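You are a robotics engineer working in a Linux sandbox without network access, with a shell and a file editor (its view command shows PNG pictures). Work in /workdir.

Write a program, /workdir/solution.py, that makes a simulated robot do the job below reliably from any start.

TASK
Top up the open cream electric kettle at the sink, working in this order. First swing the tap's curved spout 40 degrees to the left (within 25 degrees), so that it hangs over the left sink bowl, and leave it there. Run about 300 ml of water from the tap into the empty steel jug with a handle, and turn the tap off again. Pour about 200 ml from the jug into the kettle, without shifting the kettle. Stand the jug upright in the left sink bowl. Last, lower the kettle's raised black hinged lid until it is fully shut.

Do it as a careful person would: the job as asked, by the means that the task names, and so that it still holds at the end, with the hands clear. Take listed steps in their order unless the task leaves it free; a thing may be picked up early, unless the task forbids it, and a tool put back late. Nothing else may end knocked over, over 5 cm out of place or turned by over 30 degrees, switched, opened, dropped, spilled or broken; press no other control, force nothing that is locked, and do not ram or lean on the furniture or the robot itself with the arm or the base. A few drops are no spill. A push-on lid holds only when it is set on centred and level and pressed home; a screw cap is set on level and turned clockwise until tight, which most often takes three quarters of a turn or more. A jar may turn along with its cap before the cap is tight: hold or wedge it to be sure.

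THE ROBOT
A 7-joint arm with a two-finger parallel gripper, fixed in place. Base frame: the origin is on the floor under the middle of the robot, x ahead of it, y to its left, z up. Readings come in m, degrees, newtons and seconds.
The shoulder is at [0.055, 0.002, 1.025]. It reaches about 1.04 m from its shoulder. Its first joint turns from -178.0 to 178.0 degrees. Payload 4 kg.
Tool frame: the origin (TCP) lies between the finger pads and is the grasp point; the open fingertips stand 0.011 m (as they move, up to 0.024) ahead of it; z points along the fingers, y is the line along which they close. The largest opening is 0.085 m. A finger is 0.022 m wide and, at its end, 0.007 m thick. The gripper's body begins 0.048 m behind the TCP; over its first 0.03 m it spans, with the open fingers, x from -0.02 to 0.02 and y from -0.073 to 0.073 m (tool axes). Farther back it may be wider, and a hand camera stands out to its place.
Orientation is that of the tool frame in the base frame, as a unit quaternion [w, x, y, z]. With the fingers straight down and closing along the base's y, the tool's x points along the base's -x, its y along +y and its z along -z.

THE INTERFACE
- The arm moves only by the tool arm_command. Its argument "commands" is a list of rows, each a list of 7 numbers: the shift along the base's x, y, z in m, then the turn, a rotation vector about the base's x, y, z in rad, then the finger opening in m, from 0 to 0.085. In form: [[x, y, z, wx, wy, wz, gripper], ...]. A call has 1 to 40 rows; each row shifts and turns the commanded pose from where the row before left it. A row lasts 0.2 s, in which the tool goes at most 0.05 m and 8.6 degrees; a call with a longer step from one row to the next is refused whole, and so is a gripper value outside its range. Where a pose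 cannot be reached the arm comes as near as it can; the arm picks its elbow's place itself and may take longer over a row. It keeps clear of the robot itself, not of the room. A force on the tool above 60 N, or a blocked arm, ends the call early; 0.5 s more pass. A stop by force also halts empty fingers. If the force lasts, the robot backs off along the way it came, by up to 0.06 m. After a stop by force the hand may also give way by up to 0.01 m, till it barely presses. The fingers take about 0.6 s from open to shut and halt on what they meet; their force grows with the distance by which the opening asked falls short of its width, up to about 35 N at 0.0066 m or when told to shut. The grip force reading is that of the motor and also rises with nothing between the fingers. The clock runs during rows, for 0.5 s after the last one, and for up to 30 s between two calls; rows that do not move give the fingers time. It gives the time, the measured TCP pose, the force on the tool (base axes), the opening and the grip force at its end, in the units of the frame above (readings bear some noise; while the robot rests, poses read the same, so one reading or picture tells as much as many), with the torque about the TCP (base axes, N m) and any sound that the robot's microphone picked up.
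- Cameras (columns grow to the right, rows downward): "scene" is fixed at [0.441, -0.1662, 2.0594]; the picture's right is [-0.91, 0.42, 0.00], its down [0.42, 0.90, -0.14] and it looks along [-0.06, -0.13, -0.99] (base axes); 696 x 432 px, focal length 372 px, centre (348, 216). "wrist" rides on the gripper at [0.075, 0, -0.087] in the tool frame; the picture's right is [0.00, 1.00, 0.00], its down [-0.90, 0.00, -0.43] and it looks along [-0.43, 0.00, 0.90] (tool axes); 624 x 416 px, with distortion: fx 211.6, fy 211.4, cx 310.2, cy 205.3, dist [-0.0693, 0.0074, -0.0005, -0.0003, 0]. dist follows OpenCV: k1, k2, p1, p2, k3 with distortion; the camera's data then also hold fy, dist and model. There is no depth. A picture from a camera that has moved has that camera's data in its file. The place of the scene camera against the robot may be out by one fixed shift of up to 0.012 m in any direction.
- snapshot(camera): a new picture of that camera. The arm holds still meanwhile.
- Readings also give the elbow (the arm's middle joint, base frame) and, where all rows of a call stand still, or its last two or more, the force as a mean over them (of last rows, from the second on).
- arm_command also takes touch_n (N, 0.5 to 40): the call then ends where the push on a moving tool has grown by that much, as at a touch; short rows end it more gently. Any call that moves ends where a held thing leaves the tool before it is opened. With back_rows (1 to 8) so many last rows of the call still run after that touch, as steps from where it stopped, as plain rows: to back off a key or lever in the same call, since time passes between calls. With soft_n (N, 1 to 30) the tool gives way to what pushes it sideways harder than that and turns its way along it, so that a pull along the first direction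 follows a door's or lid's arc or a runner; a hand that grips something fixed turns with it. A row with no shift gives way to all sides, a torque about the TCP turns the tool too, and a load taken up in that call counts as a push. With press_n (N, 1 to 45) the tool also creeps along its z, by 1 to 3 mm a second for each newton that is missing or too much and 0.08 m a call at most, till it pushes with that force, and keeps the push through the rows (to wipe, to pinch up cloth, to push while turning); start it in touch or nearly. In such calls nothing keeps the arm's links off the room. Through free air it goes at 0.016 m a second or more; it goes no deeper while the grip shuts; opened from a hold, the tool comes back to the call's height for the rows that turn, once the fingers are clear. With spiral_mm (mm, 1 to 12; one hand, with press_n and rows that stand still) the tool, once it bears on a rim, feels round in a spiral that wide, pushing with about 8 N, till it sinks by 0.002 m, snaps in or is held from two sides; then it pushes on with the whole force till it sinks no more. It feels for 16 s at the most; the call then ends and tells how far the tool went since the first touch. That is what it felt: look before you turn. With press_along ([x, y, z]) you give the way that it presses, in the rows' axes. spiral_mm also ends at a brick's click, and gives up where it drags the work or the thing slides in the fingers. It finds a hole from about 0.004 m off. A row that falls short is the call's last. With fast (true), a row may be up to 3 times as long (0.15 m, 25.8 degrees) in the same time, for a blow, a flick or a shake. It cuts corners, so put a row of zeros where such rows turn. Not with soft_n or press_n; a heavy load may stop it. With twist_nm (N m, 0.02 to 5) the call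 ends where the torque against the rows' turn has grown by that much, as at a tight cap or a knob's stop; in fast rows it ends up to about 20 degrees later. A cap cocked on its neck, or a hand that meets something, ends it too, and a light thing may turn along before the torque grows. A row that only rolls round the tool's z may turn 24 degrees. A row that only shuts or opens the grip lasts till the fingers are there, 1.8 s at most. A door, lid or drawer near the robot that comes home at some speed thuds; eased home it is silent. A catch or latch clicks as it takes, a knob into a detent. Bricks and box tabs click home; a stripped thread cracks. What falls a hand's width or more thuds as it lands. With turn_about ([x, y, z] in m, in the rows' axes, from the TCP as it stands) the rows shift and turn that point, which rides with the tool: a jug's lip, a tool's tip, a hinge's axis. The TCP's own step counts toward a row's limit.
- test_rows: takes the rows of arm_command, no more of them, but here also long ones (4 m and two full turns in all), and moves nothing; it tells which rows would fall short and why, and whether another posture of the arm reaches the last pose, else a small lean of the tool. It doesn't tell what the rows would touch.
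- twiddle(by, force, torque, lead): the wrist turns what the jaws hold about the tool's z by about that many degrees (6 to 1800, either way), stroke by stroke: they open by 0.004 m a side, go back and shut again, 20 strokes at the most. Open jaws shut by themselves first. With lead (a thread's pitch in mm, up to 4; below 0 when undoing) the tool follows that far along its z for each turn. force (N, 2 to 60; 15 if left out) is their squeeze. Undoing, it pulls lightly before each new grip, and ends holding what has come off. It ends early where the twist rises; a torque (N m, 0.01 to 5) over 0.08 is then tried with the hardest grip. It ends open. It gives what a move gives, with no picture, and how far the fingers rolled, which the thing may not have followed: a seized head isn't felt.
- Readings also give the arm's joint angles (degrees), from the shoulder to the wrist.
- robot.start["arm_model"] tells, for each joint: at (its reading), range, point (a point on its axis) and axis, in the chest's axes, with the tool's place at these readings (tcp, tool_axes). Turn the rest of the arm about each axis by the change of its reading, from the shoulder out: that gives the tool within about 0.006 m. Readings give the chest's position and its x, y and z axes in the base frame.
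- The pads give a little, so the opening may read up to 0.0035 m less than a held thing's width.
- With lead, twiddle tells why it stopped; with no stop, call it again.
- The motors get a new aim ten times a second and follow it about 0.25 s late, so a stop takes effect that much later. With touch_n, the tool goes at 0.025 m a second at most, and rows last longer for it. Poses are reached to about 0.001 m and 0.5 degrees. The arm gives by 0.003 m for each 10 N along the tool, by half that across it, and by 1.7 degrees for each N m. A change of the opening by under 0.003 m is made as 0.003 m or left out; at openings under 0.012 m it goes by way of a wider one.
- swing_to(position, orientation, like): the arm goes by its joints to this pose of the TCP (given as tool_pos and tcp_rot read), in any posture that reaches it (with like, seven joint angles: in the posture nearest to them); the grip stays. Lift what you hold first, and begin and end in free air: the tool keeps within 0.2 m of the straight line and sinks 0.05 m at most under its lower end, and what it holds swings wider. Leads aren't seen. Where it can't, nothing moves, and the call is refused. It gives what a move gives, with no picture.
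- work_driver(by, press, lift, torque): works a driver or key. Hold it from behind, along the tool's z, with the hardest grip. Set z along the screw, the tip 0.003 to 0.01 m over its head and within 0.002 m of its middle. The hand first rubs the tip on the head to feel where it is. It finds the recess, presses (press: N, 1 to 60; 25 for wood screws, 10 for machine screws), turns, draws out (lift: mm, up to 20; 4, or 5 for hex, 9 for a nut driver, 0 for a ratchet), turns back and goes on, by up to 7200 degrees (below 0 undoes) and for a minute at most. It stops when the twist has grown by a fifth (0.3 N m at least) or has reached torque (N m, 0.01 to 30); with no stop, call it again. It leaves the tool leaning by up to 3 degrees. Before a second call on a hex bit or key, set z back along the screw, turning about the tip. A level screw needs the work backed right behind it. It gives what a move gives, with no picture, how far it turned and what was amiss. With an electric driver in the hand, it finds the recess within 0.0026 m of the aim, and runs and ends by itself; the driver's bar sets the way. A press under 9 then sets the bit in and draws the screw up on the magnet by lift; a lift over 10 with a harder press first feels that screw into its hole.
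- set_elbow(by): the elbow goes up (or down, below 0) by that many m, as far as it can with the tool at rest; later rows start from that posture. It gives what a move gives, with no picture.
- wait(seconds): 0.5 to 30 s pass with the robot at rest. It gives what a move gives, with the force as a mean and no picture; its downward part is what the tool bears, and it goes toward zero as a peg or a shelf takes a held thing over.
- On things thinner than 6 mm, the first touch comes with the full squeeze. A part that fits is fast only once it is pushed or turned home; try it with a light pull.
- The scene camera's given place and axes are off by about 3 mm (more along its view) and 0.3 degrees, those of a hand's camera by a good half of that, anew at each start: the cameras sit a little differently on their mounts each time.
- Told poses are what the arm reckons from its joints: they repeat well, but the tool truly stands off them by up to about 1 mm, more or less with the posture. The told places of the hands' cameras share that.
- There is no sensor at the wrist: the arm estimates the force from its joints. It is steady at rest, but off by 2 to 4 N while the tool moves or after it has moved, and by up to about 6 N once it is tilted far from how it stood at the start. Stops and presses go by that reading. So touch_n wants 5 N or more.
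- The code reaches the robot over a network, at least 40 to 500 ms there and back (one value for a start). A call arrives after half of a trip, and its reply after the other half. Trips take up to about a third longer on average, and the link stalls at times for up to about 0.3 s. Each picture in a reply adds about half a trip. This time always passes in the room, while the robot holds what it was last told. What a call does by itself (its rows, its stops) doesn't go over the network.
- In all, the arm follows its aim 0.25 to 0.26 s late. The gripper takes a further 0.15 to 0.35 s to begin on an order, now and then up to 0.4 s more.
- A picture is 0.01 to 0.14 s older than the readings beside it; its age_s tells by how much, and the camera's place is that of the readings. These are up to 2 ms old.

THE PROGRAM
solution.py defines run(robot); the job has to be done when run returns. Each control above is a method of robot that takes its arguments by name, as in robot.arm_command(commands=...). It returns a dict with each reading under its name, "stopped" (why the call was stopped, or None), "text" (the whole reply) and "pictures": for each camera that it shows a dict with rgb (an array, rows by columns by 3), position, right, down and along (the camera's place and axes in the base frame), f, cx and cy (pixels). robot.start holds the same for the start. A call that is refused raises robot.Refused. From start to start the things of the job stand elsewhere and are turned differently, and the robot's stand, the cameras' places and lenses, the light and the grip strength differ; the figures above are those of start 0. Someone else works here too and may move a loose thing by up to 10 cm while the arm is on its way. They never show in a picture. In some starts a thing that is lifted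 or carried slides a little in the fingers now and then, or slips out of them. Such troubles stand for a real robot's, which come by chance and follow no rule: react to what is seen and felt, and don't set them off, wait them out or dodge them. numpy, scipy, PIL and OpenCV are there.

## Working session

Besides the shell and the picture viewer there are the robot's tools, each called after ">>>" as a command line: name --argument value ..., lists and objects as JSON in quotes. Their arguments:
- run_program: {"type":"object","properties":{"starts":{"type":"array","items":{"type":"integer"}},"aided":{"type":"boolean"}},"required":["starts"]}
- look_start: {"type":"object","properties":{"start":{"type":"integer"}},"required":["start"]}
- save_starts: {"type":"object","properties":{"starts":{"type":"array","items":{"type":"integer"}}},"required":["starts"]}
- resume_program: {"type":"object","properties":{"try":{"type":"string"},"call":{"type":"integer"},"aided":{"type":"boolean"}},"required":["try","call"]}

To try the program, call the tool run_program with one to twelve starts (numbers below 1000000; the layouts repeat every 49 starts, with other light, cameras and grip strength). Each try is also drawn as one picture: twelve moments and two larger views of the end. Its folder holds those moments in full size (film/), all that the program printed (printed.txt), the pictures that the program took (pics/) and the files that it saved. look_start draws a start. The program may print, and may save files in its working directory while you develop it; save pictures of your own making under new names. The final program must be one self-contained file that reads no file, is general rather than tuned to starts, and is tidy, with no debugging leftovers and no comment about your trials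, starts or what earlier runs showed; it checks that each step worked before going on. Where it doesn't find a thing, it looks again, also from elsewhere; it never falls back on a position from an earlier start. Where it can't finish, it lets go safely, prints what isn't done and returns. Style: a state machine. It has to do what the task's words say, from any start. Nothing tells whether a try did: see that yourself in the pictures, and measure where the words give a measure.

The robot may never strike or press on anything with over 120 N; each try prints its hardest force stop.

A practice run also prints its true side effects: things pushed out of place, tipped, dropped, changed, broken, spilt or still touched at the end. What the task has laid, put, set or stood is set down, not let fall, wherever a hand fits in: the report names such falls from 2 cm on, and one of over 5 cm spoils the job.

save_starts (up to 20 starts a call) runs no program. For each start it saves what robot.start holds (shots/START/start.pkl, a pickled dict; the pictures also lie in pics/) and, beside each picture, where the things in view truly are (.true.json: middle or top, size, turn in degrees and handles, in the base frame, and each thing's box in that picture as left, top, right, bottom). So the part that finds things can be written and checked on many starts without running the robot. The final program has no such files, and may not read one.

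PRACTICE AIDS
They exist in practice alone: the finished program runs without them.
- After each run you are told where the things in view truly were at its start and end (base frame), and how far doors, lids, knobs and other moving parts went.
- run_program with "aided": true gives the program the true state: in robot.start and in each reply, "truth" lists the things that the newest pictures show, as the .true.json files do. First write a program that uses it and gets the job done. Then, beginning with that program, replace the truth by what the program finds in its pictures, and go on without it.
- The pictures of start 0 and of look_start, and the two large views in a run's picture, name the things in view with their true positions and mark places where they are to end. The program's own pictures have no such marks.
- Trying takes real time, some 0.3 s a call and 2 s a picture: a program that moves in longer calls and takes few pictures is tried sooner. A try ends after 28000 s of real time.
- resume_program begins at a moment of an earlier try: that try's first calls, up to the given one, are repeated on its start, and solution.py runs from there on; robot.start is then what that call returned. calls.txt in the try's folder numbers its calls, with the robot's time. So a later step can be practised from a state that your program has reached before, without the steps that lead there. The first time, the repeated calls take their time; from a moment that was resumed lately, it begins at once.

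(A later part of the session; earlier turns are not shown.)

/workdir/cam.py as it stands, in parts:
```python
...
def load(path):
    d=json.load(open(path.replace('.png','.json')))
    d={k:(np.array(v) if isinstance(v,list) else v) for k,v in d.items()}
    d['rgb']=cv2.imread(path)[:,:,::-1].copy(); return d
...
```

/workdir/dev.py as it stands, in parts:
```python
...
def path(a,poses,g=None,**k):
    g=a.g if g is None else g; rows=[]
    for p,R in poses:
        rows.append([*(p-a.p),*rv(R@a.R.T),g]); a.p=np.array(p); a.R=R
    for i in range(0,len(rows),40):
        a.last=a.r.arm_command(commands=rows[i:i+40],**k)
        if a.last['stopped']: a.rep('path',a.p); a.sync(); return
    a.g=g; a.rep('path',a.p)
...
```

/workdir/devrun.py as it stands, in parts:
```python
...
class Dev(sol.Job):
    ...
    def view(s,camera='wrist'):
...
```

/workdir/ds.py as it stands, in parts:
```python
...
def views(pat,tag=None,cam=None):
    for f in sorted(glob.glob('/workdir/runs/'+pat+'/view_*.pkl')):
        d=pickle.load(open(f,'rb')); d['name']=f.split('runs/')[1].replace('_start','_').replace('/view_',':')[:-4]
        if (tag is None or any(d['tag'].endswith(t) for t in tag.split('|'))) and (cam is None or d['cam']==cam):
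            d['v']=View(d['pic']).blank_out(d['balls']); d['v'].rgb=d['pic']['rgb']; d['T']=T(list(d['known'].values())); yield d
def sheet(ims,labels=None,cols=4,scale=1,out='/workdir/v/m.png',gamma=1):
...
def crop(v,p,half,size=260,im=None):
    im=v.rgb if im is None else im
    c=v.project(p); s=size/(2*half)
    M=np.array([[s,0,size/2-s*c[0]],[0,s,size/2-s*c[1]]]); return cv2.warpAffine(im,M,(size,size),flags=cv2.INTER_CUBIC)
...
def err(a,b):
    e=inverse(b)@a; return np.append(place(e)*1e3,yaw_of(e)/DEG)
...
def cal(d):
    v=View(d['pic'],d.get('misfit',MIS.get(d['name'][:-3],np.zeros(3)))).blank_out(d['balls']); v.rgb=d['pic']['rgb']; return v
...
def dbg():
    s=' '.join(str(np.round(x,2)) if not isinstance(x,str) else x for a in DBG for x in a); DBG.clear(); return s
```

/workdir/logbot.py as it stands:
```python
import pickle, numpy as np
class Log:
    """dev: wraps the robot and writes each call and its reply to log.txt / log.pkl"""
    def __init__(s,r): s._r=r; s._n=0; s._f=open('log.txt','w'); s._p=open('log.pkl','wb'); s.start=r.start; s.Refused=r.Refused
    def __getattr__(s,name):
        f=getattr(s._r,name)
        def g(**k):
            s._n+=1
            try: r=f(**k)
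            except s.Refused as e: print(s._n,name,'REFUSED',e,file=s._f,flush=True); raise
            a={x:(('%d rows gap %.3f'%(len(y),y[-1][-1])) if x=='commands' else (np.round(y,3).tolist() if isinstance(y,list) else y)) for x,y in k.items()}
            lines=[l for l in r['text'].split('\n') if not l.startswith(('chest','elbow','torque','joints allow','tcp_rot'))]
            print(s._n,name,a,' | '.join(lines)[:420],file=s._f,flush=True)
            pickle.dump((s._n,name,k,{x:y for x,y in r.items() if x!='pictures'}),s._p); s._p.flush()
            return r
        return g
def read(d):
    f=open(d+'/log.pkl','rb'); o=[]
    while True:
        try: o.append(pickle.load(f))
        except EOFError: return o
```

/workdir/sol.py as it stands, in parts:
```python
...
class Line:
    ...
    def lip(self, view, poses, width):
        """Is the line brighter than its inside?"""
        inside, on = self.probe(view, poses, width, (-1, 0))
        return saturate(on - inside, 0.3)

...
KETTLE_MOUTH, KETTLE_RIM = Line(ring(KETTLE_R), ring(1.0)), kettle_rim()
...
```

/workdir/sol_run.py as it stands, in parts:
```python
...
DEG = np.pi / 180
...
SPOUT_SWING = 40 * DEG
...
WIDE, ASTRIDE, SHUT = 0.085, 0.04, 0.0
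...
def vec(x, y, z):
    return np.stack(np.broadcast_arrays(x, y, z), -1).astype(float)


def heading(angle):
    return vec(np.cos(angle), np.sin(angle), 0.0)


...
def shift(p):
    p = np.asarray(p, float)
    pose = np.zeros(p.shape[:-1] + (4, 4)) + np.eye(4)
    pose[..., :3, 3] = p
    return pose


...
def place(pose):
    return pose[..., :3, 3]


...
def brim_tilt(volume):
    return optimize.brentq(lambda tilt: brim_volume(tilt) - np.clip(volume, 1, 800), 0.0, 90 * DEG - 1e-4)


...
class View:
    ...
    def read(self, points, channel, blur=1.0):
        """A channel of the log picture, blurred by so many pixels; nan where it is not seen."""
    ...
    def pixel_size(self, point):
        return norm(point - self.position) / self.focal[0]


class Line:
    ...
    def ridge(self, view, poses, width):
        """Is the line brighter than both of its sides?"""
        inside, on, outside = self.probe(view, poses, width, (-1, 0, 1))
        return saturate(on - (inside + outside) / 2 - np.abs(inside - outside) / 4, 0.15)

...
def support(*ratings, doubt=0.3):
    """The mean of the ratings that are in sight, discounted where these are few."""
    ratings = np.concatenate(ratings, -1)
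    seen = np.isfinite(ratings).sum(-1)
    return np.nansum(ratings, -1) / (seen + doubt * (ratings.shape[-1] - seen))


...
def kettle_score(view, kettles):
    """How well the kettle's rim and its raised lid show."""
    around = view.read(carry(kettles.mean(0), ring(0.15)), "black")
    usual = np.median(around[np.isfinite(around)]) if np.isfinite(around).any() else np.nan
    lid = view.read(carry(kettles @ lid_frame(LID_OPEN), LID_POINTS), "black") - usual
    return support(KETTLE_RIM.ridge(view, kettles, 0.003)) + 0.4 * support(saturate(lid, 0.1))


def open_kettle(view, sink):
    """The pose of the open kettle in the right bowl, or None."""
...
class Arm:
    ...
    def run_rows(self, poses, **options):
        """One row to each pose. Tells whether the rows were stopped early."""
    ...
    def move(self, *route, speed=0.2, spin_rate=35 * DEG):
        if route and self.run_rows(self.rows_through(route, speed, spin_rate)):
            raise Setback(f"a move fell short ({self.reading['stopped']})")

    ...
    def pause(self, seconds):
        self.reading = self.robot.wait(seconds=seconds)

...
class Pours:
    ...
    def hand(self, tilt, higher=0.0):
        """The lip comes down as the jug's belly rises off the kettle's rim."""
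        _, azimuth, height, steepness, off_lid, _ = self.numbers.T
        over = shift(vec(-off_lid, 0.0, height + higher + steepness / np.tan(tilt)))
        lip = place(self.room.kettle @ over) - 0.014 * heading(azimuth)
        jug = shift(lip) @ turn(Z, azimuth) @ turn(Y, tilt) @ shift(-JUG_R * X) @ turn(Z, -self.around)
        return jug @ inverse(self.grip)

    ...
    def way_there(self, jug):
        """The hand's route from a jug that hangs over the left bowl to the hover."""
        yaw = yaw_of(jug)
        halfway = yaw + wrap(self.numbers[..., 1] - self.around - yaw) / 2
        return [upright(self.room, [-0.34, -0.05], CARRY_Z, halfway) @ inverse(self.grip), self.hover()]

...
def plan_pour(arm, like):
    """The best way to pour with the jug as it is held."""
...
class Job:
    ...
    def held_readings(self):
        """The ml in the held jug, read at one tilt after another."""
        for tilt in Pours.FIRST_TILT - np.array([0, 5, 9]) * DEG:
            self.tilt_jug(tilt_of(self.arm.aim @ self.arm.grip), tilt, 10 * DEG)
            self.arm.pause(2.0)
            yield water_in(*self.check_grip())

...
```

```bash
cd /workdir; cat runs/015_start200/dbg.txt | cut -c1-200; cat runs/015_start201/dbg.txt | cut -c1-200
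```

```text
== survey call 0 t=0 in_jug 0 poured 0 flow 38.0 swing 0.0
view 1 call 1 t=0 w=0.0853 survey scene 
    jug 0.803
view 2 call 4 t=9 w=0.0853 survey.look_at wrist  sink [ -1. -11.   0.  -0.] jug [ 2. -5. -2. 89.]
view 3 call 7 t=21 w=0.0853 survey.look_at wrist  sink [ -1. -11.   0.  -0.] jug [ 2. -5. -2. 89.]
    kettle 1.049
== swing_spout call 7 t=21 in_jug 0 poured 0 flow 38.0 swing 0.0
== find_jug call 15 t=44 in_jug 0 poured 0 flow 38.0 swing 39.4
view 4 call 18 t=50 w=0.0853 find_jug.look_at wrist  sink [-1.  1.  0.  0.] jug [ 2. -5. -2. 89.] kettle [-1.  0.  0. -1.]
    jug 0.783
    handle 0.843 0.202
== fetch_jug call 18 t=50 in_jug 0 poured 0 flow 38.0 swing 39.4
view 5 call 21 t=59 w=0.0403 fetch_jug.pick_up wrist  sink [-1.  1.  0.  0.] jug [ 0.  0. -0. -1.] kettle [-1.  0.  0. -1.]
    jug 0.738
view 6 call 25 t=68 w=0.0076 fetch_jug.pick_up.check_firm_grip.check_grip wrist  sink [-1.  1.  0.  0.] jug [ 1. -1.  0. -1.] kettle [-1.  0.  0. -1.]
    held 0.547 [ 0.792 -0.177 -0.98 ] [-0.576  0.938]
== place_jug call 25 t=68 in_jug 0 poured 0 flow 38.0 swing 39.4
view 7 call 27 t=77 w=0.0071 place_jug.check_grip wrist  sink [-1.  1.  0.  0.] jug [ 2. -0.  1.  0.] kettle [-1.  0.  0. -1.]
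    held 0.525 [-0.427 -0.228 -1.277] [-0.16   1.567]
view 8 call 32 t=86 w=0.0403 place_jug wrist  sink [-1.  1.  0.  0.] jug [ 1. -1.  1. -2.] kettle [-1.  0.  0. -1.]
    jug 0.589
== run_water call 32 t=86 in_jug 0 poured 0 flow 38.0 swing 39.4
view 9 call 40 t=108 w=0.0101 run_water scene  sink [-1.  1.  0.  0.] jug [ 1. -1. -0. -2.] kettle [-1.  0.  0. -1.]
    jug 0.463
== shut_tap call 41 t=116 in_jug 0 poured 0 flow 38.0 swing 39.4
== gauge_jug call 44 t=122 in_jug 0 poured 0 flow 38.0 swing 39.4
view 10 call 49 t=134 w=0.0848 gauge_jug.agreed.standing_readings.look_at wrist  sink [-1.  1.  0.  0.] jug [ 1. -1. -0. -2.] kettle [-1.  0.  0. -1.]
    jug 0.71
    water 0.414
    reading 175.12 expected 201.943
== run_water call 49 t=134 in_jug 184 poured 0 flow 34.6 swing 39.4
view 11 call 55 t=152 w=0.0101 run_water scene  sink [-1.  1.  0.  0.] jug [ 0.  0.  0. -2.] kettle [-1.  0.  0. -1.]
    jug 0.457
== shut_tap call 56 t=158 in_jug 184 poured 0 flow 34.6 swing 39.4
== gauge_jug call 59 t=164 in_jug 184 poured 0 flow 34.6 swing 39.4
view 12 call 64 t=177 w=0.0853 gauge_jug.agreed.standing_readings.look_at wrist  sink [-1.  1.  0.  0.] jug [ 0.  0.  0. -2.] kettle [-1.  0.  0. -1.]
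    jug 0.619
    water 0.416
    reading 287.125 expected 298.852
== take_jug call 64 t=177 in_jug 291 poured 0 flow 32.3 swing 39.4
view 13 call 67 t=185 w=0.0853 take_jug.find_kettle.look_at wrist  sink [-1.  1.  0.  0.] jug [ 0.  0.  0. -2.] kettle [-1.  0.  0. -1.]
    kettle 1.035
view 14 call 73 t=208 w=0.0399 take_jug.pick_up wrist  sink [-1.  1.  0.  0.] jug [ 0.  0.  0. -2.] kettle [-1.  0.  0. -2.]
    jug 0.573
view 15 call 77 t=217 w=0.0071 take_jug.pick_up.check_firm_grip.check_grip wrist  sink [-1.  1.  0.  0.] jug [2. 1. 2. 0.] kettle [-1.  0.  0. -2.]
    held 0.531 [-1.32   1.078  0.989] [-0.103  1.044]
== carry_jug call 77 t=217 in_jug 291 poured 0 flow 32.3 swing 39.4
view 16 call 79 t=223 w=0.0071 carry_jug.check_firm_grip.check_grip wrist  sink [-1.  1.  0.  0.] jug [1. 1. 3. 0.] kettle [-1.  0.  0. -2.]
    held 0.461 [-2.204  0.678  2.079] [0.433 0.075]
    lookout hidden 0.0 0.11
view 17 call 81 t=232 w=0.0071 carry_jug.check_firm_grip.check_grip wrist  sink [-1.  1.  0.  0.] jug [1. 1. 3. 0.] kettle [-1.  0.  0. -2.]
    held 0.359 [-3.088  0.251  1.007] [ 0.912 -0.243]
    kettle 1.232
view 18 call 83 t=240 w=0.0071 carry_jug.check_firm_grip.check_grip wrist  sink [-1.  1.  0.  0.] jug [12. 25. -2.  1.] kettle [-1.  0.  0. -2.]
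    held 0.523 [-2.131  1.191  2.744] [-0.585  0.159]
    kettle 0.835
== pour call 83 t=240 in_jug 291 poured 0 flow 32.3 swing 39.4
view 19 call 85 t=244 w=0.0071 pour.check_firm_grip.check_grip wrist  sink [-1.  1.  0.  0.] jug [13. 32. -6.  2.] kettle [-1.  0.  0. -2.]
    held 0.534 [-3.225  1.872  3.79 ] [-0.807 -0.507]
view 20 call 87 t=248 w=0.0071 pour.check_firm_grip.check_grip wrist  sink [-1.  1.  0.  0.] jug [ 12.  38. -12.   2.] kettle [-1.  0.  0. -2.]
    held 0.515 [-2.922 -0.608 -1.2  ] [2.861 0.311]
view 21 call 89 t=253 w=0.0071 pour.check_firm_grip.check_grip wrist  sink [-1.  1.  0.  0.] jug [ 12.  43. -18.   2.] kettle [-1.  0.  0. -2.]
    held 0.525 [-1.589  1.855  0.826] [-0.67   1.302]
view 22 call 91 t=257 w=0.0071 pour.check_firm_grip.check_grip wrist  sink [-1.  1.  0.  0.] jug [ 10.  46. -23.   2.] kettle [-1.  0.  0. -2.]
    held 0.501 [-2.798 -1.019 -1.526] [2.725 0.337]
view 23 call 96 t=271 w=0.0071 pour.agreed.held_readings.check_grip wrist  sink [-1.  1.  0.  0.] jug [12. 30. -6.  1.] kettle [-1.  0.  0. -2.]
    held 0.509 [-0.881  0.822 -1.539] [1.207 2.022]
    water 0.337
    reading 105.879 expected 91.034
== place_jug call 96 t=271 in_jug 101 poured 190 flow 32.3 swing 39.4
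view 24 call 99 t=285 w=0.0071 place_jug.check_grip wrist  sink [-1.  1.  0.  0.] jug [ 1. -0.  2. -0.] kettle [-1.  0.  0. -2.]
    held 0.366 [-1.463 -2.965  1.409] [ 1.629 -1.854]
view 25 call 104 t=295 w=0.0403 place_jug wrist  sink [-1.  1.  0.  0.] jug [ 2. -0.  1. -1.] kettle [-1.  0.  0. -2.]
    jug 0.632
== shut_lid call 104 t=295 in_jug 101 poured 190 flow 32.3 swing 39.4
view 26 call 108 t=304 w=0.0853 shut_lid.find_kettle.look_at wrist  sink [-1.  1.  0.  0.] jug [ 1. -1.  0. -1.] kettle [-1.  0.  0. -2.]
    kettle 1.04
view 27 call 111 t=313 w=0.0000 shut_lid wrist  sink [-1.  1.  0.  0.] jug [ 1. -1.  0. -1.] kettle [-1.  0.  0. -1.]
    kettle 1.15
view 28 call 119 t=340 w=0.0853 shut_lid.look_at wrist  sink [-1.  1.  0.  0.] jug [ 1. -1.  0. -1.] kettle [-1.  0.  0. -1.]
    kettle 0.183
== survey call 0 t=0 in_jug 0 poured 0 flow 38.0 swing 0.0
view 1 call 1 t=0 w=0.0853 survey scene 
    jug 0.776
view 2 call 4 t=14 w=0.0853 survey.look_at wrist  sink [6. 5. 0. 1.] jug [ 2. -2. -8. 62.]
view 3 call 7 t=25 w=0.0853 survey.look_at wrist  sink [6. 5. 0. 1.] jug [ 2. -2. -8. 62.]
    kettle 1.092
== swing_spout call 7 t=25 in_jug 0 poured 0 flow 38.0 swing 0.0
== find_jug call 15 t=48 in_jug 0 poured 0 flow 38.0 swing 40.1
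view 4 call 18 t=54 w=0.0848 find_jug.look_at wrist  sink [-0. -3.  0. -0.] jug [ 2. -2. -8. 62.] kettle [-2.  2.  0. -1.]
    jug 0.77
    handle 0.855 0.118
== fetch_jug call 18 t=54 in_jug 0 poured 0 flow 38.0 swing 40.1
view 5 call 21 t=61 w=0.0405 fetch_jug.pick_up wrist  sink [-0. -3.  0. -0.] jug [-2. -2.  0.  1.] kettle [-2.  2.  0. -1.]
    jug 0.681
view 6 call 25 t=70 w=0.0076 fetch_jug.pick_up.check_firm_grip.check_grip wrist  sink [-0. -3.  0. -0.] jug [ 2. -2.  2.  3.] kettle [-2.  2.  0. -1.]
    held 0.493 [-0.771 -1.633 -2.868] [1.577 2.175]
== place_jug call 25 t=70 in_jug 0 poured 0 flow 38.0 swing 40.1
view 7 call 27 t=78 w=0.0076 place_jug.check_grip wrist  sink [-0. -3.  0. -0.] jug [ 1. -1.  2.  2.] kettle [-2.  2.  0. -1.]
    held 0.482 [-0.742 -0.586 -2.391] [1.571 2.099]
view 8 call 32 t=86 w=0.0405 place_jug wrist  sink [-0. -3.  0. -0.] jug [ 1. -2.  1.  2.] kettle [-2.  2.  0. -1.]
    jug 0.567
== run_water call 32 t=86 in_jug 0 poured 0 flow 38.0 swing 40.1
view 9 call 42 t=113 w=0.0100 run_water scene  sink [-0. -3.  0. -0.] jug [-1. -2.  0.  2.] kettle [-2.  2.  0. -1.]
    jug 0.49
== shut_tap call 43 t=120 in_jug 0 poured 0 flow 38.0 swing 40.1
== gauge_jug call 46 t=126 in_jug 0 poured 0 flow 38.0 swing 40.1
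view 10 call 53 t=148 w=0.0853 gauge_jug.agreed.standing_readings.look_at wrist  sink [-0. -3.  0. -0.] jug [-1. -2.  0.  2.] kettle [-2.  2.  0. -1.]
    jug 0.707
    water 0.439
    reading 189.846 expected 201.943
== run_water call 53 t=148 in_jug 194 poured 0 flow 36.5 swing 40.1
view 11 call 59 t=166 w=0.0100 run_water scene  sink [-0. -3.  0. -0.] jug [-1. -1.  0.  2.] kettle [-2.  2.  0. -1.]
    jug 0.507
== shut_tap call 60 t=171 in_jug 194 poured 0 flow 36.5 swing 40.1
== gauge_jug call 63 t=176 in_jug 194 poured 0 flow 36.5 swing 40.1
view 12 call 68 t=187 w=0.0853 gauge_jug.agreed.standing_readings.look_at wrist  sink [-0. -3.  0. -0.] jug [-1. -1.  0.  2.] kettle [-2.  2.  0. -1.]
    jug 0.698
    water 0.447
    reading 293.5 expected 300.199
== take_jug call 68 t=187 in_jug 296 poured 0 flow 35.0 swing 40.1
view 13 call 71 t=194 w=0.0853 take_jug.find_kettle.look_at wrist  sink [-0. -3.  0. -0.] jug [-1. -1.  0.  2.] kettle [-2.  2.  0. -1.]
    kettle 0.643
view 14 call 73 t=198 w=0.0853 take_jug.find_kettle.look_at wrist  sink [-0. -3.  0. -0.] jug [-1. -1.  0.  2.] kettle [-2.  2.  0. -1.]
    kettle 1.242
view 15 call 78 t=218 w=0.0408 take_jug.pick_up wrist  sink [-0. -3.  0. -0.] jug [-1. -1.  0.  2.] kettle [-4.  1.  0. -2.]
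    jug 0.561
view 16 call 82 t=227 w=0.0051 take_jug.pick_up.check_firm_grip.check_grip wrist  sink [-0. -3.  0. -0.] jug [-0.  2.  1. -0.] kettle [-4.  1.  0. -2.]
    held 0.435 [-2.395 -0.92   2.147] [-0.866 -0.074]
== carry_jug call 82 t=227 in_jug 296 poured 0 flow 35.0 swing 40.1
view 17 call 84 t=232 w=0.0051 carry_jug.check_firm_grip.check_grip wrist  sink [-0. -3.  0. -0.] jug [0. 2. 2. 0.] kettle [-4.  1.  0. -2.]
    held 0.48 [-2.738 -0.562  2.551] [-0.703  0.024]
    lookout hidden 0.0 0.078
view 18 call 86 t=240 w=0.0051 carry_jug.check_firm_grip.check_grip wrist  sink [-0. -3.  0. -0.] jug [-0.  1.  2. -0.] kettle [-4.  1.  0. -2.]
    held 0.475 [-3.008 -0.989  3.287] [-0.527  0.483]
    kettle 1.156
view 19 call 88 t=246 w=0.0051 carry_jug.check_firm_grip.check_grip wrist  sink [-0. -3.  0. -0.] jug [-10.  24. -12.  -0.] kettle [-4.  1.  0. -2.]
    held 0.45 [-2.702 -0.23   2.197] [-0.534 -0.351]
    kettle 0.501
== pour call 88 t=246 in_jug 296 poured 0 flow 35.0 swing 40.1
view 20 call 90 t=250 w=0.0051 pour.check_firm_grip.check_grip wrist  sink [-0. -3.  0. -0.] jug [-12.  31. -17.   0.] kettle [-4.  1.  0. -2.]
    held 0.412 [-2.886 -0.583  4.525] [ 0.048 -0.063]
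view 21 call 92 t=253 w=0.0051 pour.check_firm_grip.check_grip wrist  sink [-0. -3.  0. -0.] jug [-11.  36. -25.   0.] kettle [-4.  1.  0. -2.]
    held 0.4 [-1.807 -0.042  2.272] [-0.652 -0.131]
view 22 call 94 t=258 w=0.0051 pour.check_firm_grip.check_grip wrist  sink [-0. -3.  0. -0.] jug [-10.  42. -32.   0.] kettle [-4.  1.  0. -2.]
    held 0.401 [-2.977 -0.28   6.138] [1.482 0.776]
view 23 call 96 t=262 w=0.0051 pour.check_firm_grip.check_grip wrist  sink [-0. -3.  0. -0.] jug [ -7.  45. -39.  -1.] kettle [-4.  0.  0. -1.]
    held 0.375 [-2.32   1.912  1.125] [-0.062  0.528]
view 24 call 101 t=274 w=0.0049 pour.agreed.held_readings.check_grip wrist  sink [-0. -3.  0. -0.] jug [-12.  31. -17.   0.] kettle [-4.  0.  0. -1.]
    held 0.406 [-1.842  0.219  3.07 ] [ 0.046 -0.052]
    water 0.399
    reading 104.154 expected 95.733
== place_jug call 101 t=274 in_jug 101 poured 194 flow 35.0 swing 40.1
view 25 call 104 t=286 w=0.0049 place_jug.check_grip wrist  sink [-0. -3.  0. -0.] jug [-1.  2.  1.  0.] kettle [-4.  0.  0. -1.]
    held 0.518 [-3.409 -1.335  3.351] [0.335 0.411]
view 26 call 109 t=296 w=0.0400 place_jug wrist  sink [-0. -3.  0. -0.] jug [-1. -1.  1.  3.] kettle [-4.  0.  0. -1.]
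    jug 0.641
== shut_lid call 109 t=296 in_jug 101 poured 194 flow 35.0 swing 40.1
view 27 call 115 t=308 w=0.0853 shut_lid.find_kettle.look_at wrist  sink [-0. -3.  0. -0.] jug [-2. -1. -1.  3.] kettle [-4.  0.  0. -1.]
    kettle 0.948
view 28 call 118 t=315 w=0.0000 shut_lid wrist  sink [-0. -3.  0. -0.] jug [-2. -1. -1.  3.] kettle [-2.  1.  0.  1.]
    kettle 0.692
view 29 call 125 t=339 w=0.0853 shut_lid.look_at wrist  sink [-0. -3.  0. -0.] jug [-2. -1. -1.  3.] kettle [-2.  1.  0. -0.]
    kettle 0.328
```

View /workdir/runs/015_start200/film.png

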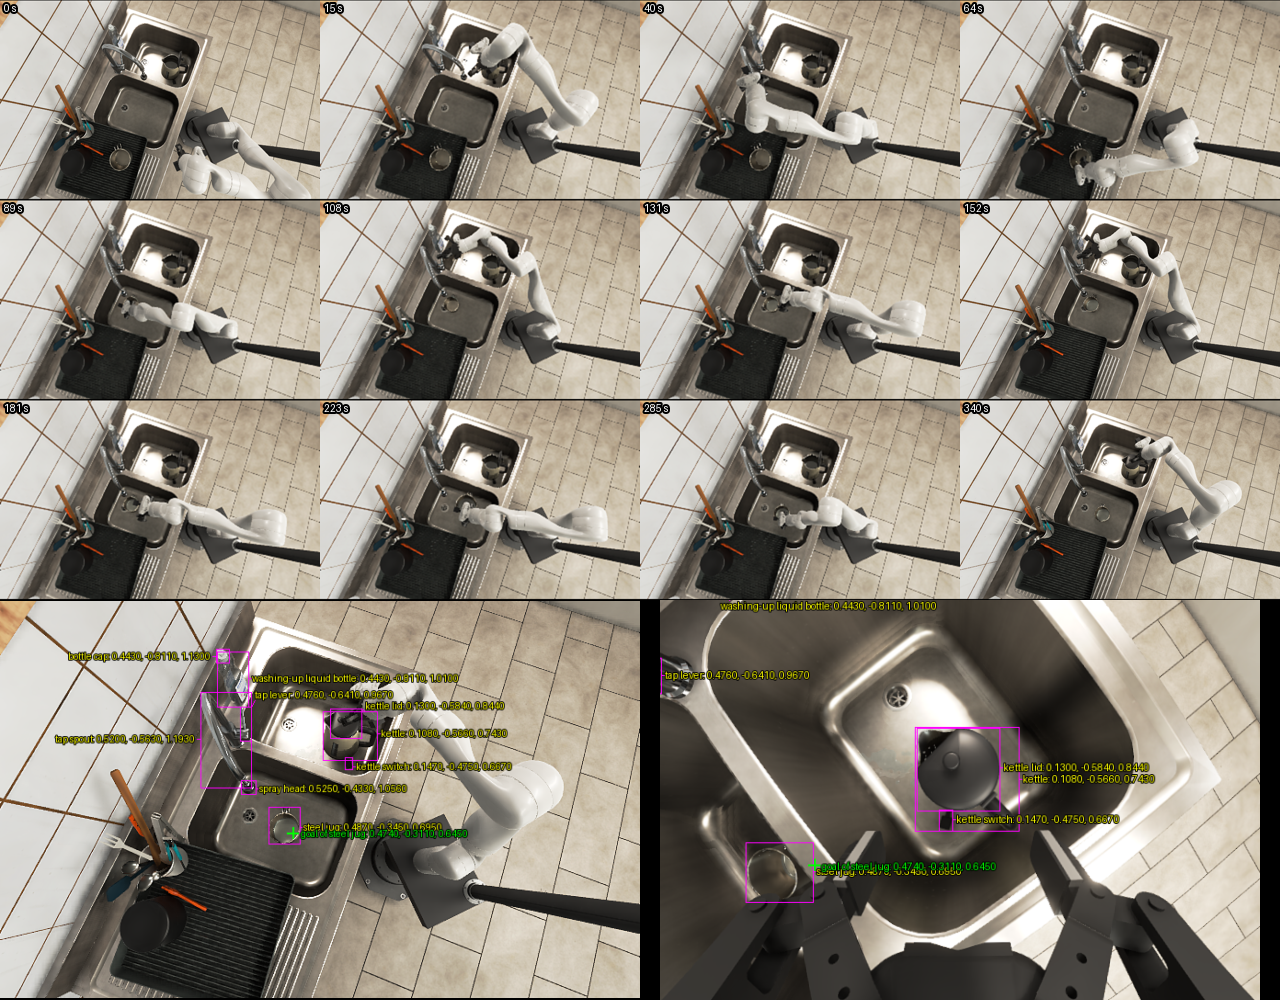

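```bash
cd /workdir; export OMP_NUM_THREADS=1 OPENBLAS_NUM_THREADS=1; cat > t1.py <<'E'
from ds import *
ims=[];lab=[]
for d in list(views('015*','find_kettle.look_at'))+list(views('015*','survey.look_at'))[1::2]:
    v=cal(d); k=d['T']['kettle']; f=open_kettle(v,d['sink']); s=dbg()
    K=k[None]
    print(d['name'],s,None if f is None else err(f,k),'true: whole %.2f ridge %.2f lip %.2f'%(kettle_score(v,K)[0],support(KETTLE_RIM.ridge(v,K,0.003))[0],support(KETTLE_RIM.lip(v,K,0.003))[0]), v.position-place(k))
    ims.append(crop(v,place(k),0.12/v.pixel_size(place(k)),380)); lab.append(d['name']+' '+s[-4:])
sheet(ims,lab,cols=4,gamma=0.7)
E
python3 t1.py
```

```text
015_200:13 kettle 1.04 [-0.8396  0.1001  0.     -1.7213] true: whole 0.48 ridge 0.29 lip 0.56 [-0.0039  0.0256  0.2934]
015_200:26 kettle 1.04 [-0.8534  0.173   0.     -1.3581] true: whole 0.46 ridge 0.28 lip 0.55 [-0.0038  0.0253  0.2929]
015_201:13 kettle 0.64 None true: whole 0.38 ridge 0.17 lip 0.37 [-0.0064  0.0315  0.2983]
015_201:14 kettle 1.24 [-4.0533  0.9528  0.     -2.4554] true: whole 0.38 ridge 0.16 lip 0.48 [-0.0314  0.0283  0.2979]
015_201:27 kettle 0.95 [-2.3686  0.7364  0.      0.6887] true: whole 0.47 ridge 0.26 lip 0.40 [-0.0086  0.0309  0.2977]
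015_200:03 kettle 1.05 [-0.9623  0.3146  0.     -0.8267] true: whole 0.44 ridge 0.23 lip 0.62 [ 0.0434 -0.0368  0.3782]
015_201:03 kettle 1.09 [-1.9556  1.8025  0.     -1.1283] true: whole 0.36 ridge 0.14 lip 0.45 [-0.0139  0.0304  0.3777]
```

View /workdir/v/m.png

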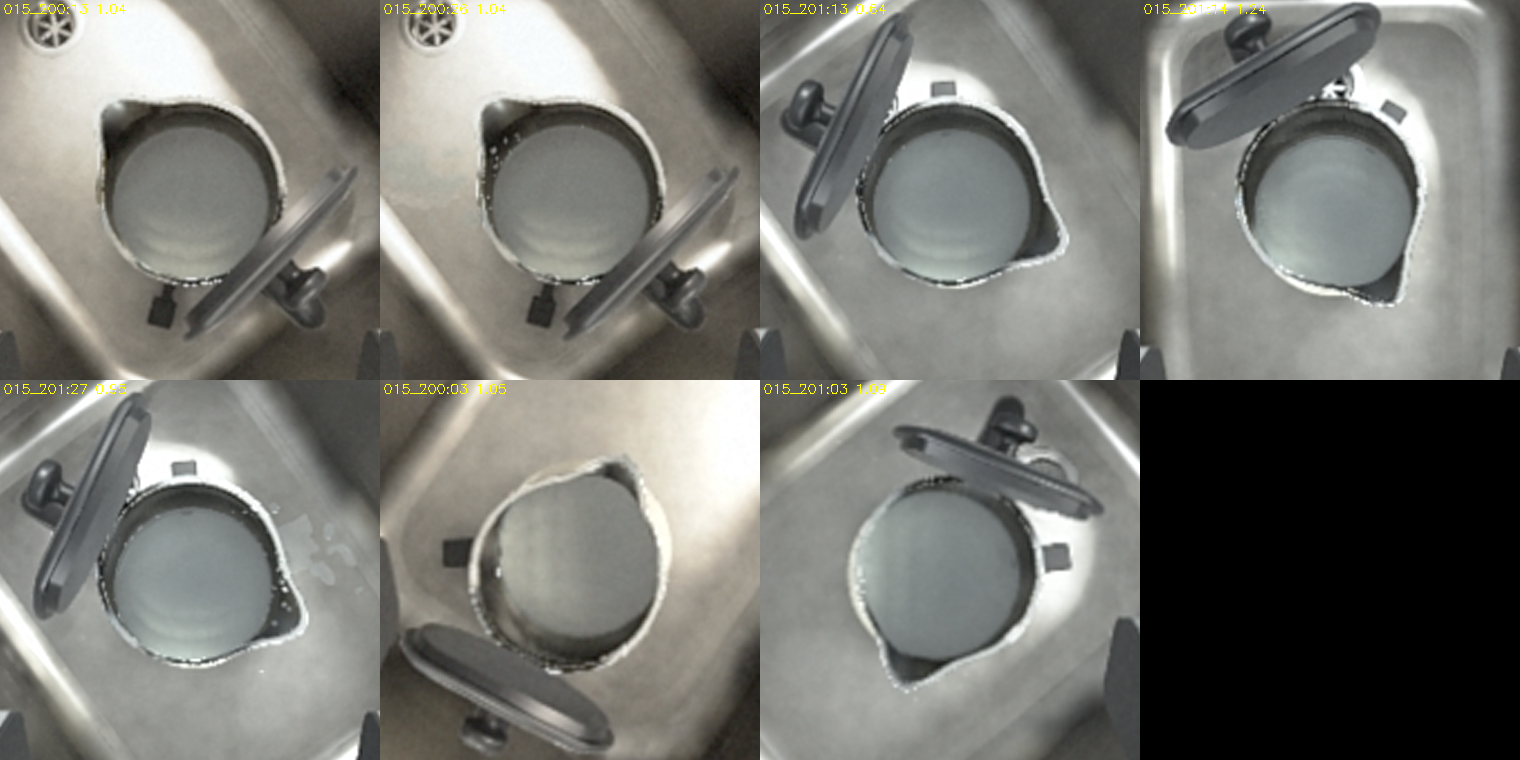

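```bash
cd /workdir; export OMP_NUM_THREADS=1 OPENBLAS_NUM_THREADS=1; cat > t1.py <<'E'
from ds import *
ims=[];lab=[]
for d in views('015*'):
    n=int(d['name'][-2:]); s=d['name'][4:7]
    if (s=='200' and n in (20,21,22,26)) or (s=='201' and n in (21,22,23,27)):
        ims.append(d['pic']['rgb']); lab.append(d['name'])
sheet([ims[i] for i in (0,4,1,5,2,6,3,7)],[lab[i] for i in (0,4,1,5,2,6,3,7)],cols=2,gamma=0.7,scale=1)
E
python3 t1.py
```

```text
(no output)
```

View /workdir/v/m.png

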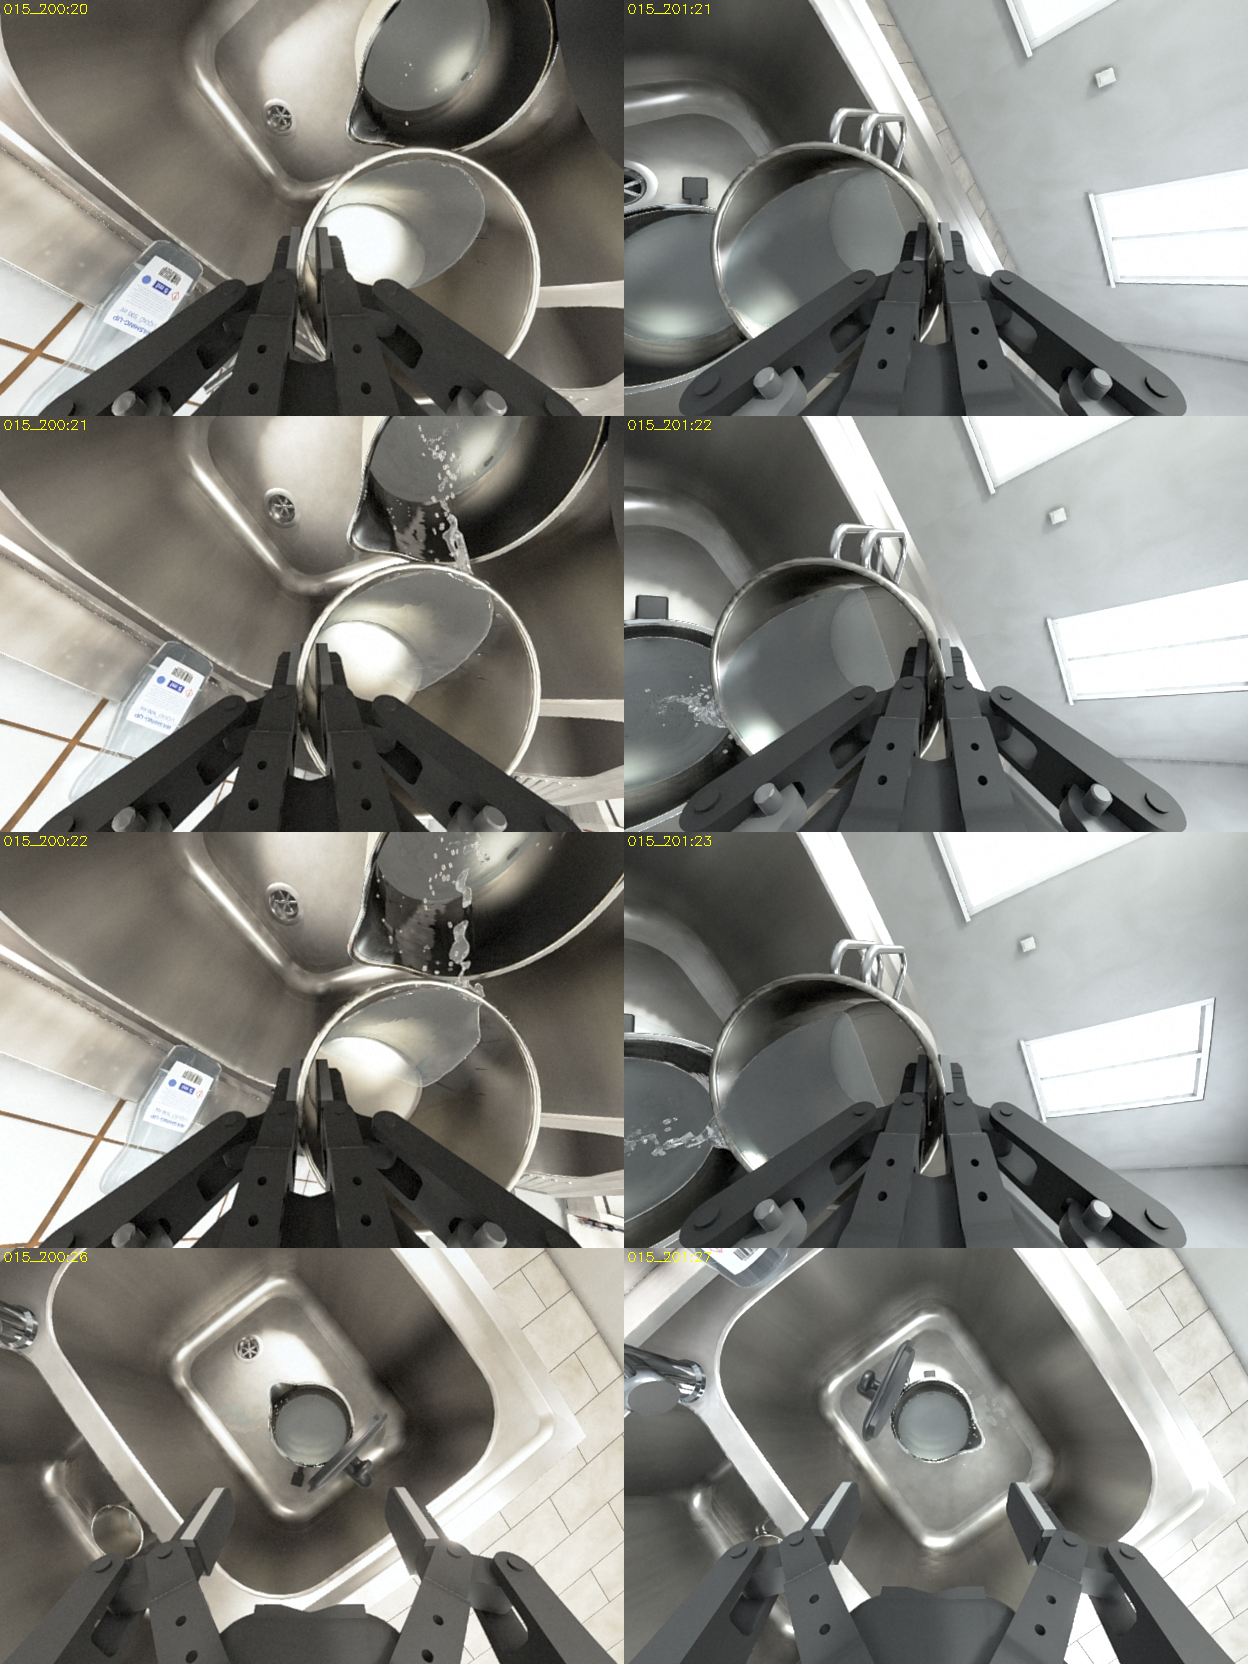

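```bash
cd /workdir; cat > exp_pour.py <<'E'
import sys; sys.path.insert(0,'/workdir')
from devrun import *
def restore(robot,folder,n,layout):
    st=dict(robot.start); st['arm_model']=pickle.load(open(f'/workdir/shots/{layout}/start.pkl','rb'))['arm_model']
    log=Log(robot); log.start=st; j=Dev(log); d=pickle.load(open(f'/workdir/runs/{folder}/view_{n:02d}.pkl','rb'))
    j.room.sink,j.room.jug,j.room.kettle,j.room.swing,j.misfit,j.in_jug=d['sink'],d['jug'],d['kettle'],SPOUT_SWING,d['misfit'],d['in_jug']
    if d['grip'] is not None: j.arm.grip=j.pinched=d['grip']; j.arm.gap=SHUT
    return j
def go(robot,rate,over,dwell,back):
    j=restore(robot,'015_start200',16,4); arm=j.arm
    j.way=way=plan_pour(arm,None); print('way',way.numbers)
    half,hover=way.way_there(arm.aim@arm.grip); arm.move(half,hover,way.hand(40*DEG),speed=0.12,spin_rate=22*DEG); arm.pause(1.)
    last=brim_tilt(j.in_jug-200)+over*DEG
    up=np.linspace(40*DEG,last,int((last/DEG-40)/rate/0.2)+2)[1:]; dn=np.linspace(last,40*DEG,int((last/DEG-40)/back/0.2)+2)[1:]
    tilts=list(up)+[last]*int(dwell/0.2)+list(dn); print('rows',len(tilts),'last',last/DEG)
    arm.run_rows([way.hand(t) for t in tilts])
    for k,r in enumerate(j.held_readings()): print('reading',r)
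    arm.move(hover,speed=0.1)
    arm.move(shift(vec(*(0.06*heading(way.numbers[1]))[:2],0.05))@arm.aim,speed=0.1)
    j.view()
    arm.move(half,speed=0.12); j.view()
E
cat > solution.py <<'E'
import sys; sys.path.insert(0,'/workdir')
from exp_pour import *
def run(robot): go(robot,8,1.5,0.6,25)
E
sed -n 76,82p runs/015_start200/calls.txt | cut -c1-150
```

```text
76 216.8 s arm_command
77 217.2 s snapshot
78 223.1 s arm_command
79 223.5 s snapshot
80 231.9 s arm_command
81 232.3 s snapshot
82 239.9 s arm_command
```

>>> resume_program --try "runs/015_start200" --call 79

```text
start 200: the program ran to its end; ended at 267 s after 17 calls; force stops 0; side effects: steel jug is still touched; picture: runs/016_start200/film.png
truly, at the start (base frame, m): tap spout middle [0.46, -0.584, 1.193], turned to 0.0 degrees (shut 0.0, open 75.0); steel jug middle [0.691, -0.12, 0.96], turned 91.0 degrees; kettle middle [0.108, -0.566, 0.743], turned 143.0 degrees; left sink bowl top [0.474, -0.311, 0.645], turned -135.0 degrees; kettle lid middle [0.09, -0.554, 0.901], turned to 81.8 degrees (shut 0.0, open 82.0)
truly, at the end (base frame, m): tap spout middle [0.52, -0.563, 1.193], turned to -39.8 degrees (shut 0.0, open 75.0); steel jug middle [0.228, -0.449, 1.028], turned -10.0 degrees; kettle middle [0.108, -0.566, 0.743], turned 143.0 degrees; left sink bowl top [0.474, -0.311, 0.645], turned -135.0 degrees; kettle lid middle [0.09, -0.554, 0.901], turned to 81.8 degrees (shut 0.0, open 82.0); spray head middle [0.525, -0.433, 1.056], turned to 9.9 degrees (shut 0.0, open 30.0); tap lever middle [0.476, -0.641, 0.967], turned to -0.0 degrees (shut 0.0, open 50.0); bottle cap middle [0.443, -0.811, 1.13], turned -129.0 degrees; washing-up liquid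 bottle middle [0.443, -0.811, 1.01], turned -129.0 degrees
truly, parts that move: tap spout turns from 0 (shut) to 75 (open) degrees: 0 at the start, -39.8 to 0 on the way, -39.8 at the end; kettle lid turns from 0 (shut) to 82 (open) degrees: 81.8 at the start, 81.8 to 81.8 on the way, 81.8 at the end; spray head turns from 0 (shut) to 30 (open) degrees: 10 at the start, 9.9 to 10 on the way, 9.9 at the end; teal tongs arm turns from -3 (shut) to 4 (open) degrees: -3 at the start, -3 to -3 on the way, -3 at the end; tap lever turns from 0 (shut) to 50 (open) degrees: 0 at the start, 0 to 0 on the way, -0 at the end; tongs arm turns from 0 (shut) to 20 (open) degrees: -0 at the start, -0 to -0 on the way, -0 at the end; kettle switch turns from 0 (shut) to 14 (open) degrees: 0 at the start, 0 to 0 on the way, 0 at the end
way [ 4.302 -3.381  0.025  0.063  0.     0.002]
rows 29 last 71.5205585076494
reading 123.97459139283762
reading 130.0806178964594
reading 119.66323918721207
```

```bash
cd /workdir; cat > t4.py <<'E'
from ds import *
import sys
ims=[];lab=[]
for pat in sys.argv[1:]:
  for d in list(views(pat))[-2:]:
    v=cal(d); k=d['kettle']; c=place(k)-0.1*Z
    ims.append(crop(v,c,0.16/v.pixel_size(c),380)); lab.append(d['name'])
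sheet(ims,lab,cols=4,gamma=0.7)
E
python3 t4.py '016*'
```

```text
(no output)
```

View /workdir/v/m.png

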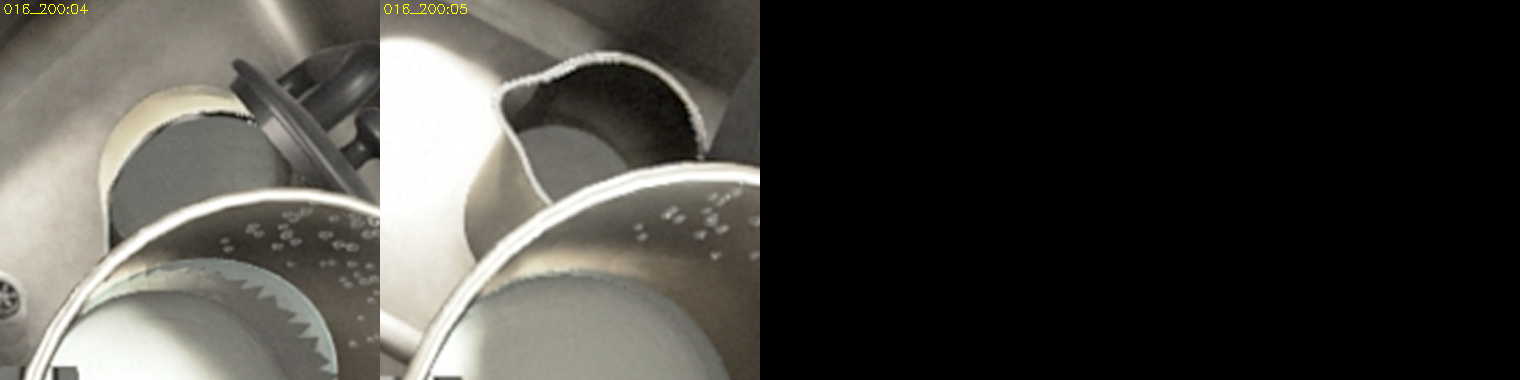

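```bash
cd /workdir; ls runs/016_start200/film runs/015_start200/film; python3 - <<'E'
import cv2,glob,numpy as np
o=[]
for r in ('015_start200','016_start200'):
    f=sorted(glob.glob(f'runs/{r}/film/*'))
    for g in f[-3:]:
        im=cv2.imread(g); print(g,im.shape); o.append(cv2.resize(im,(640,400)))
cv2.imwrite('v/m.png',np.vstack([np.hstack(o[:3]),np.hstack(o[3:])]))
E
```

```text
runs/015_start200/film:
00_0s.png
01_15s.png
02_40s.png
03_64s.png
04_89s.png
05_108s.png
06_131s.png
07_152s.png
08_181s.png
09_223s.png
10_285s.png
11_340s.png

runs/016_start200/film:
00_0s.png
01_21s.png
02_34s.png
03_56s.png
04_82s.png
05_95s.png
06_116s.png
07_131s.png
08_158s.png
09_195s.png
10_223s.png
11_267s.png
runs/015_start200/film/09_223s.png (400, 640, 3)
runs/015_start200/film/10_285s.png (400, 640, 3)
runs/015_start200/film/11_340s.png (400, 640, 3)
runs/016_start200/film/09_195s.png (400, 640, 3)
runs/016_start200/film/10_223s.png (400, 640, 3)
runs/016_start200/film/11_267s.png (400, 640, 3)
```

View /workdir/v/m.png

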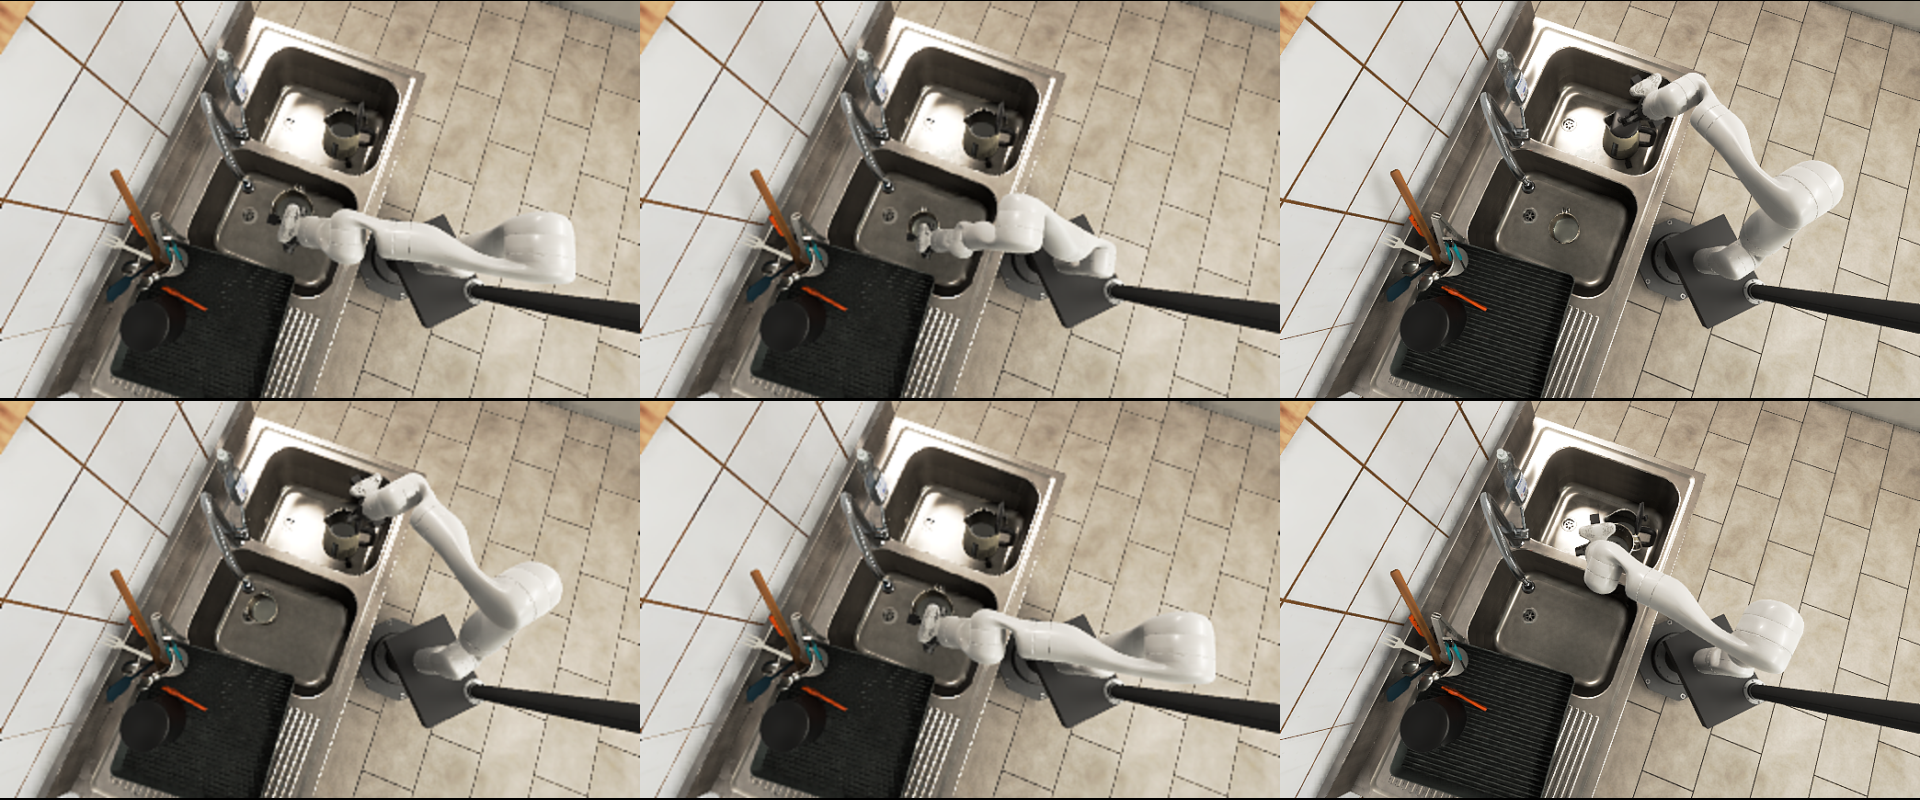

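```bash
cd /workdir; python3 - <<'E'
s=open('exp_pour.py').read()
a=s.index("    for k,r in enumerate(j.held")
s=s[:a]+'''    print('reading',next(j.held_readings()))
    arm.move(hover,speed=0.1); j.view()
    arm.move(shift(vec(*(-0.05*heading(way.numbers[1]))[:2],0.04))@arm.aim,speed=0.1)
    j.view()
'''
open('exp_pour.py','w').write(s)
E
cat > solution.py <<'E'
import sys; sys.path.insert(0,'/workdir')
from exp_pour import *
def run(robot): go(robot,10,4.5,0.8,25)
E
```

```text
(no output)
```

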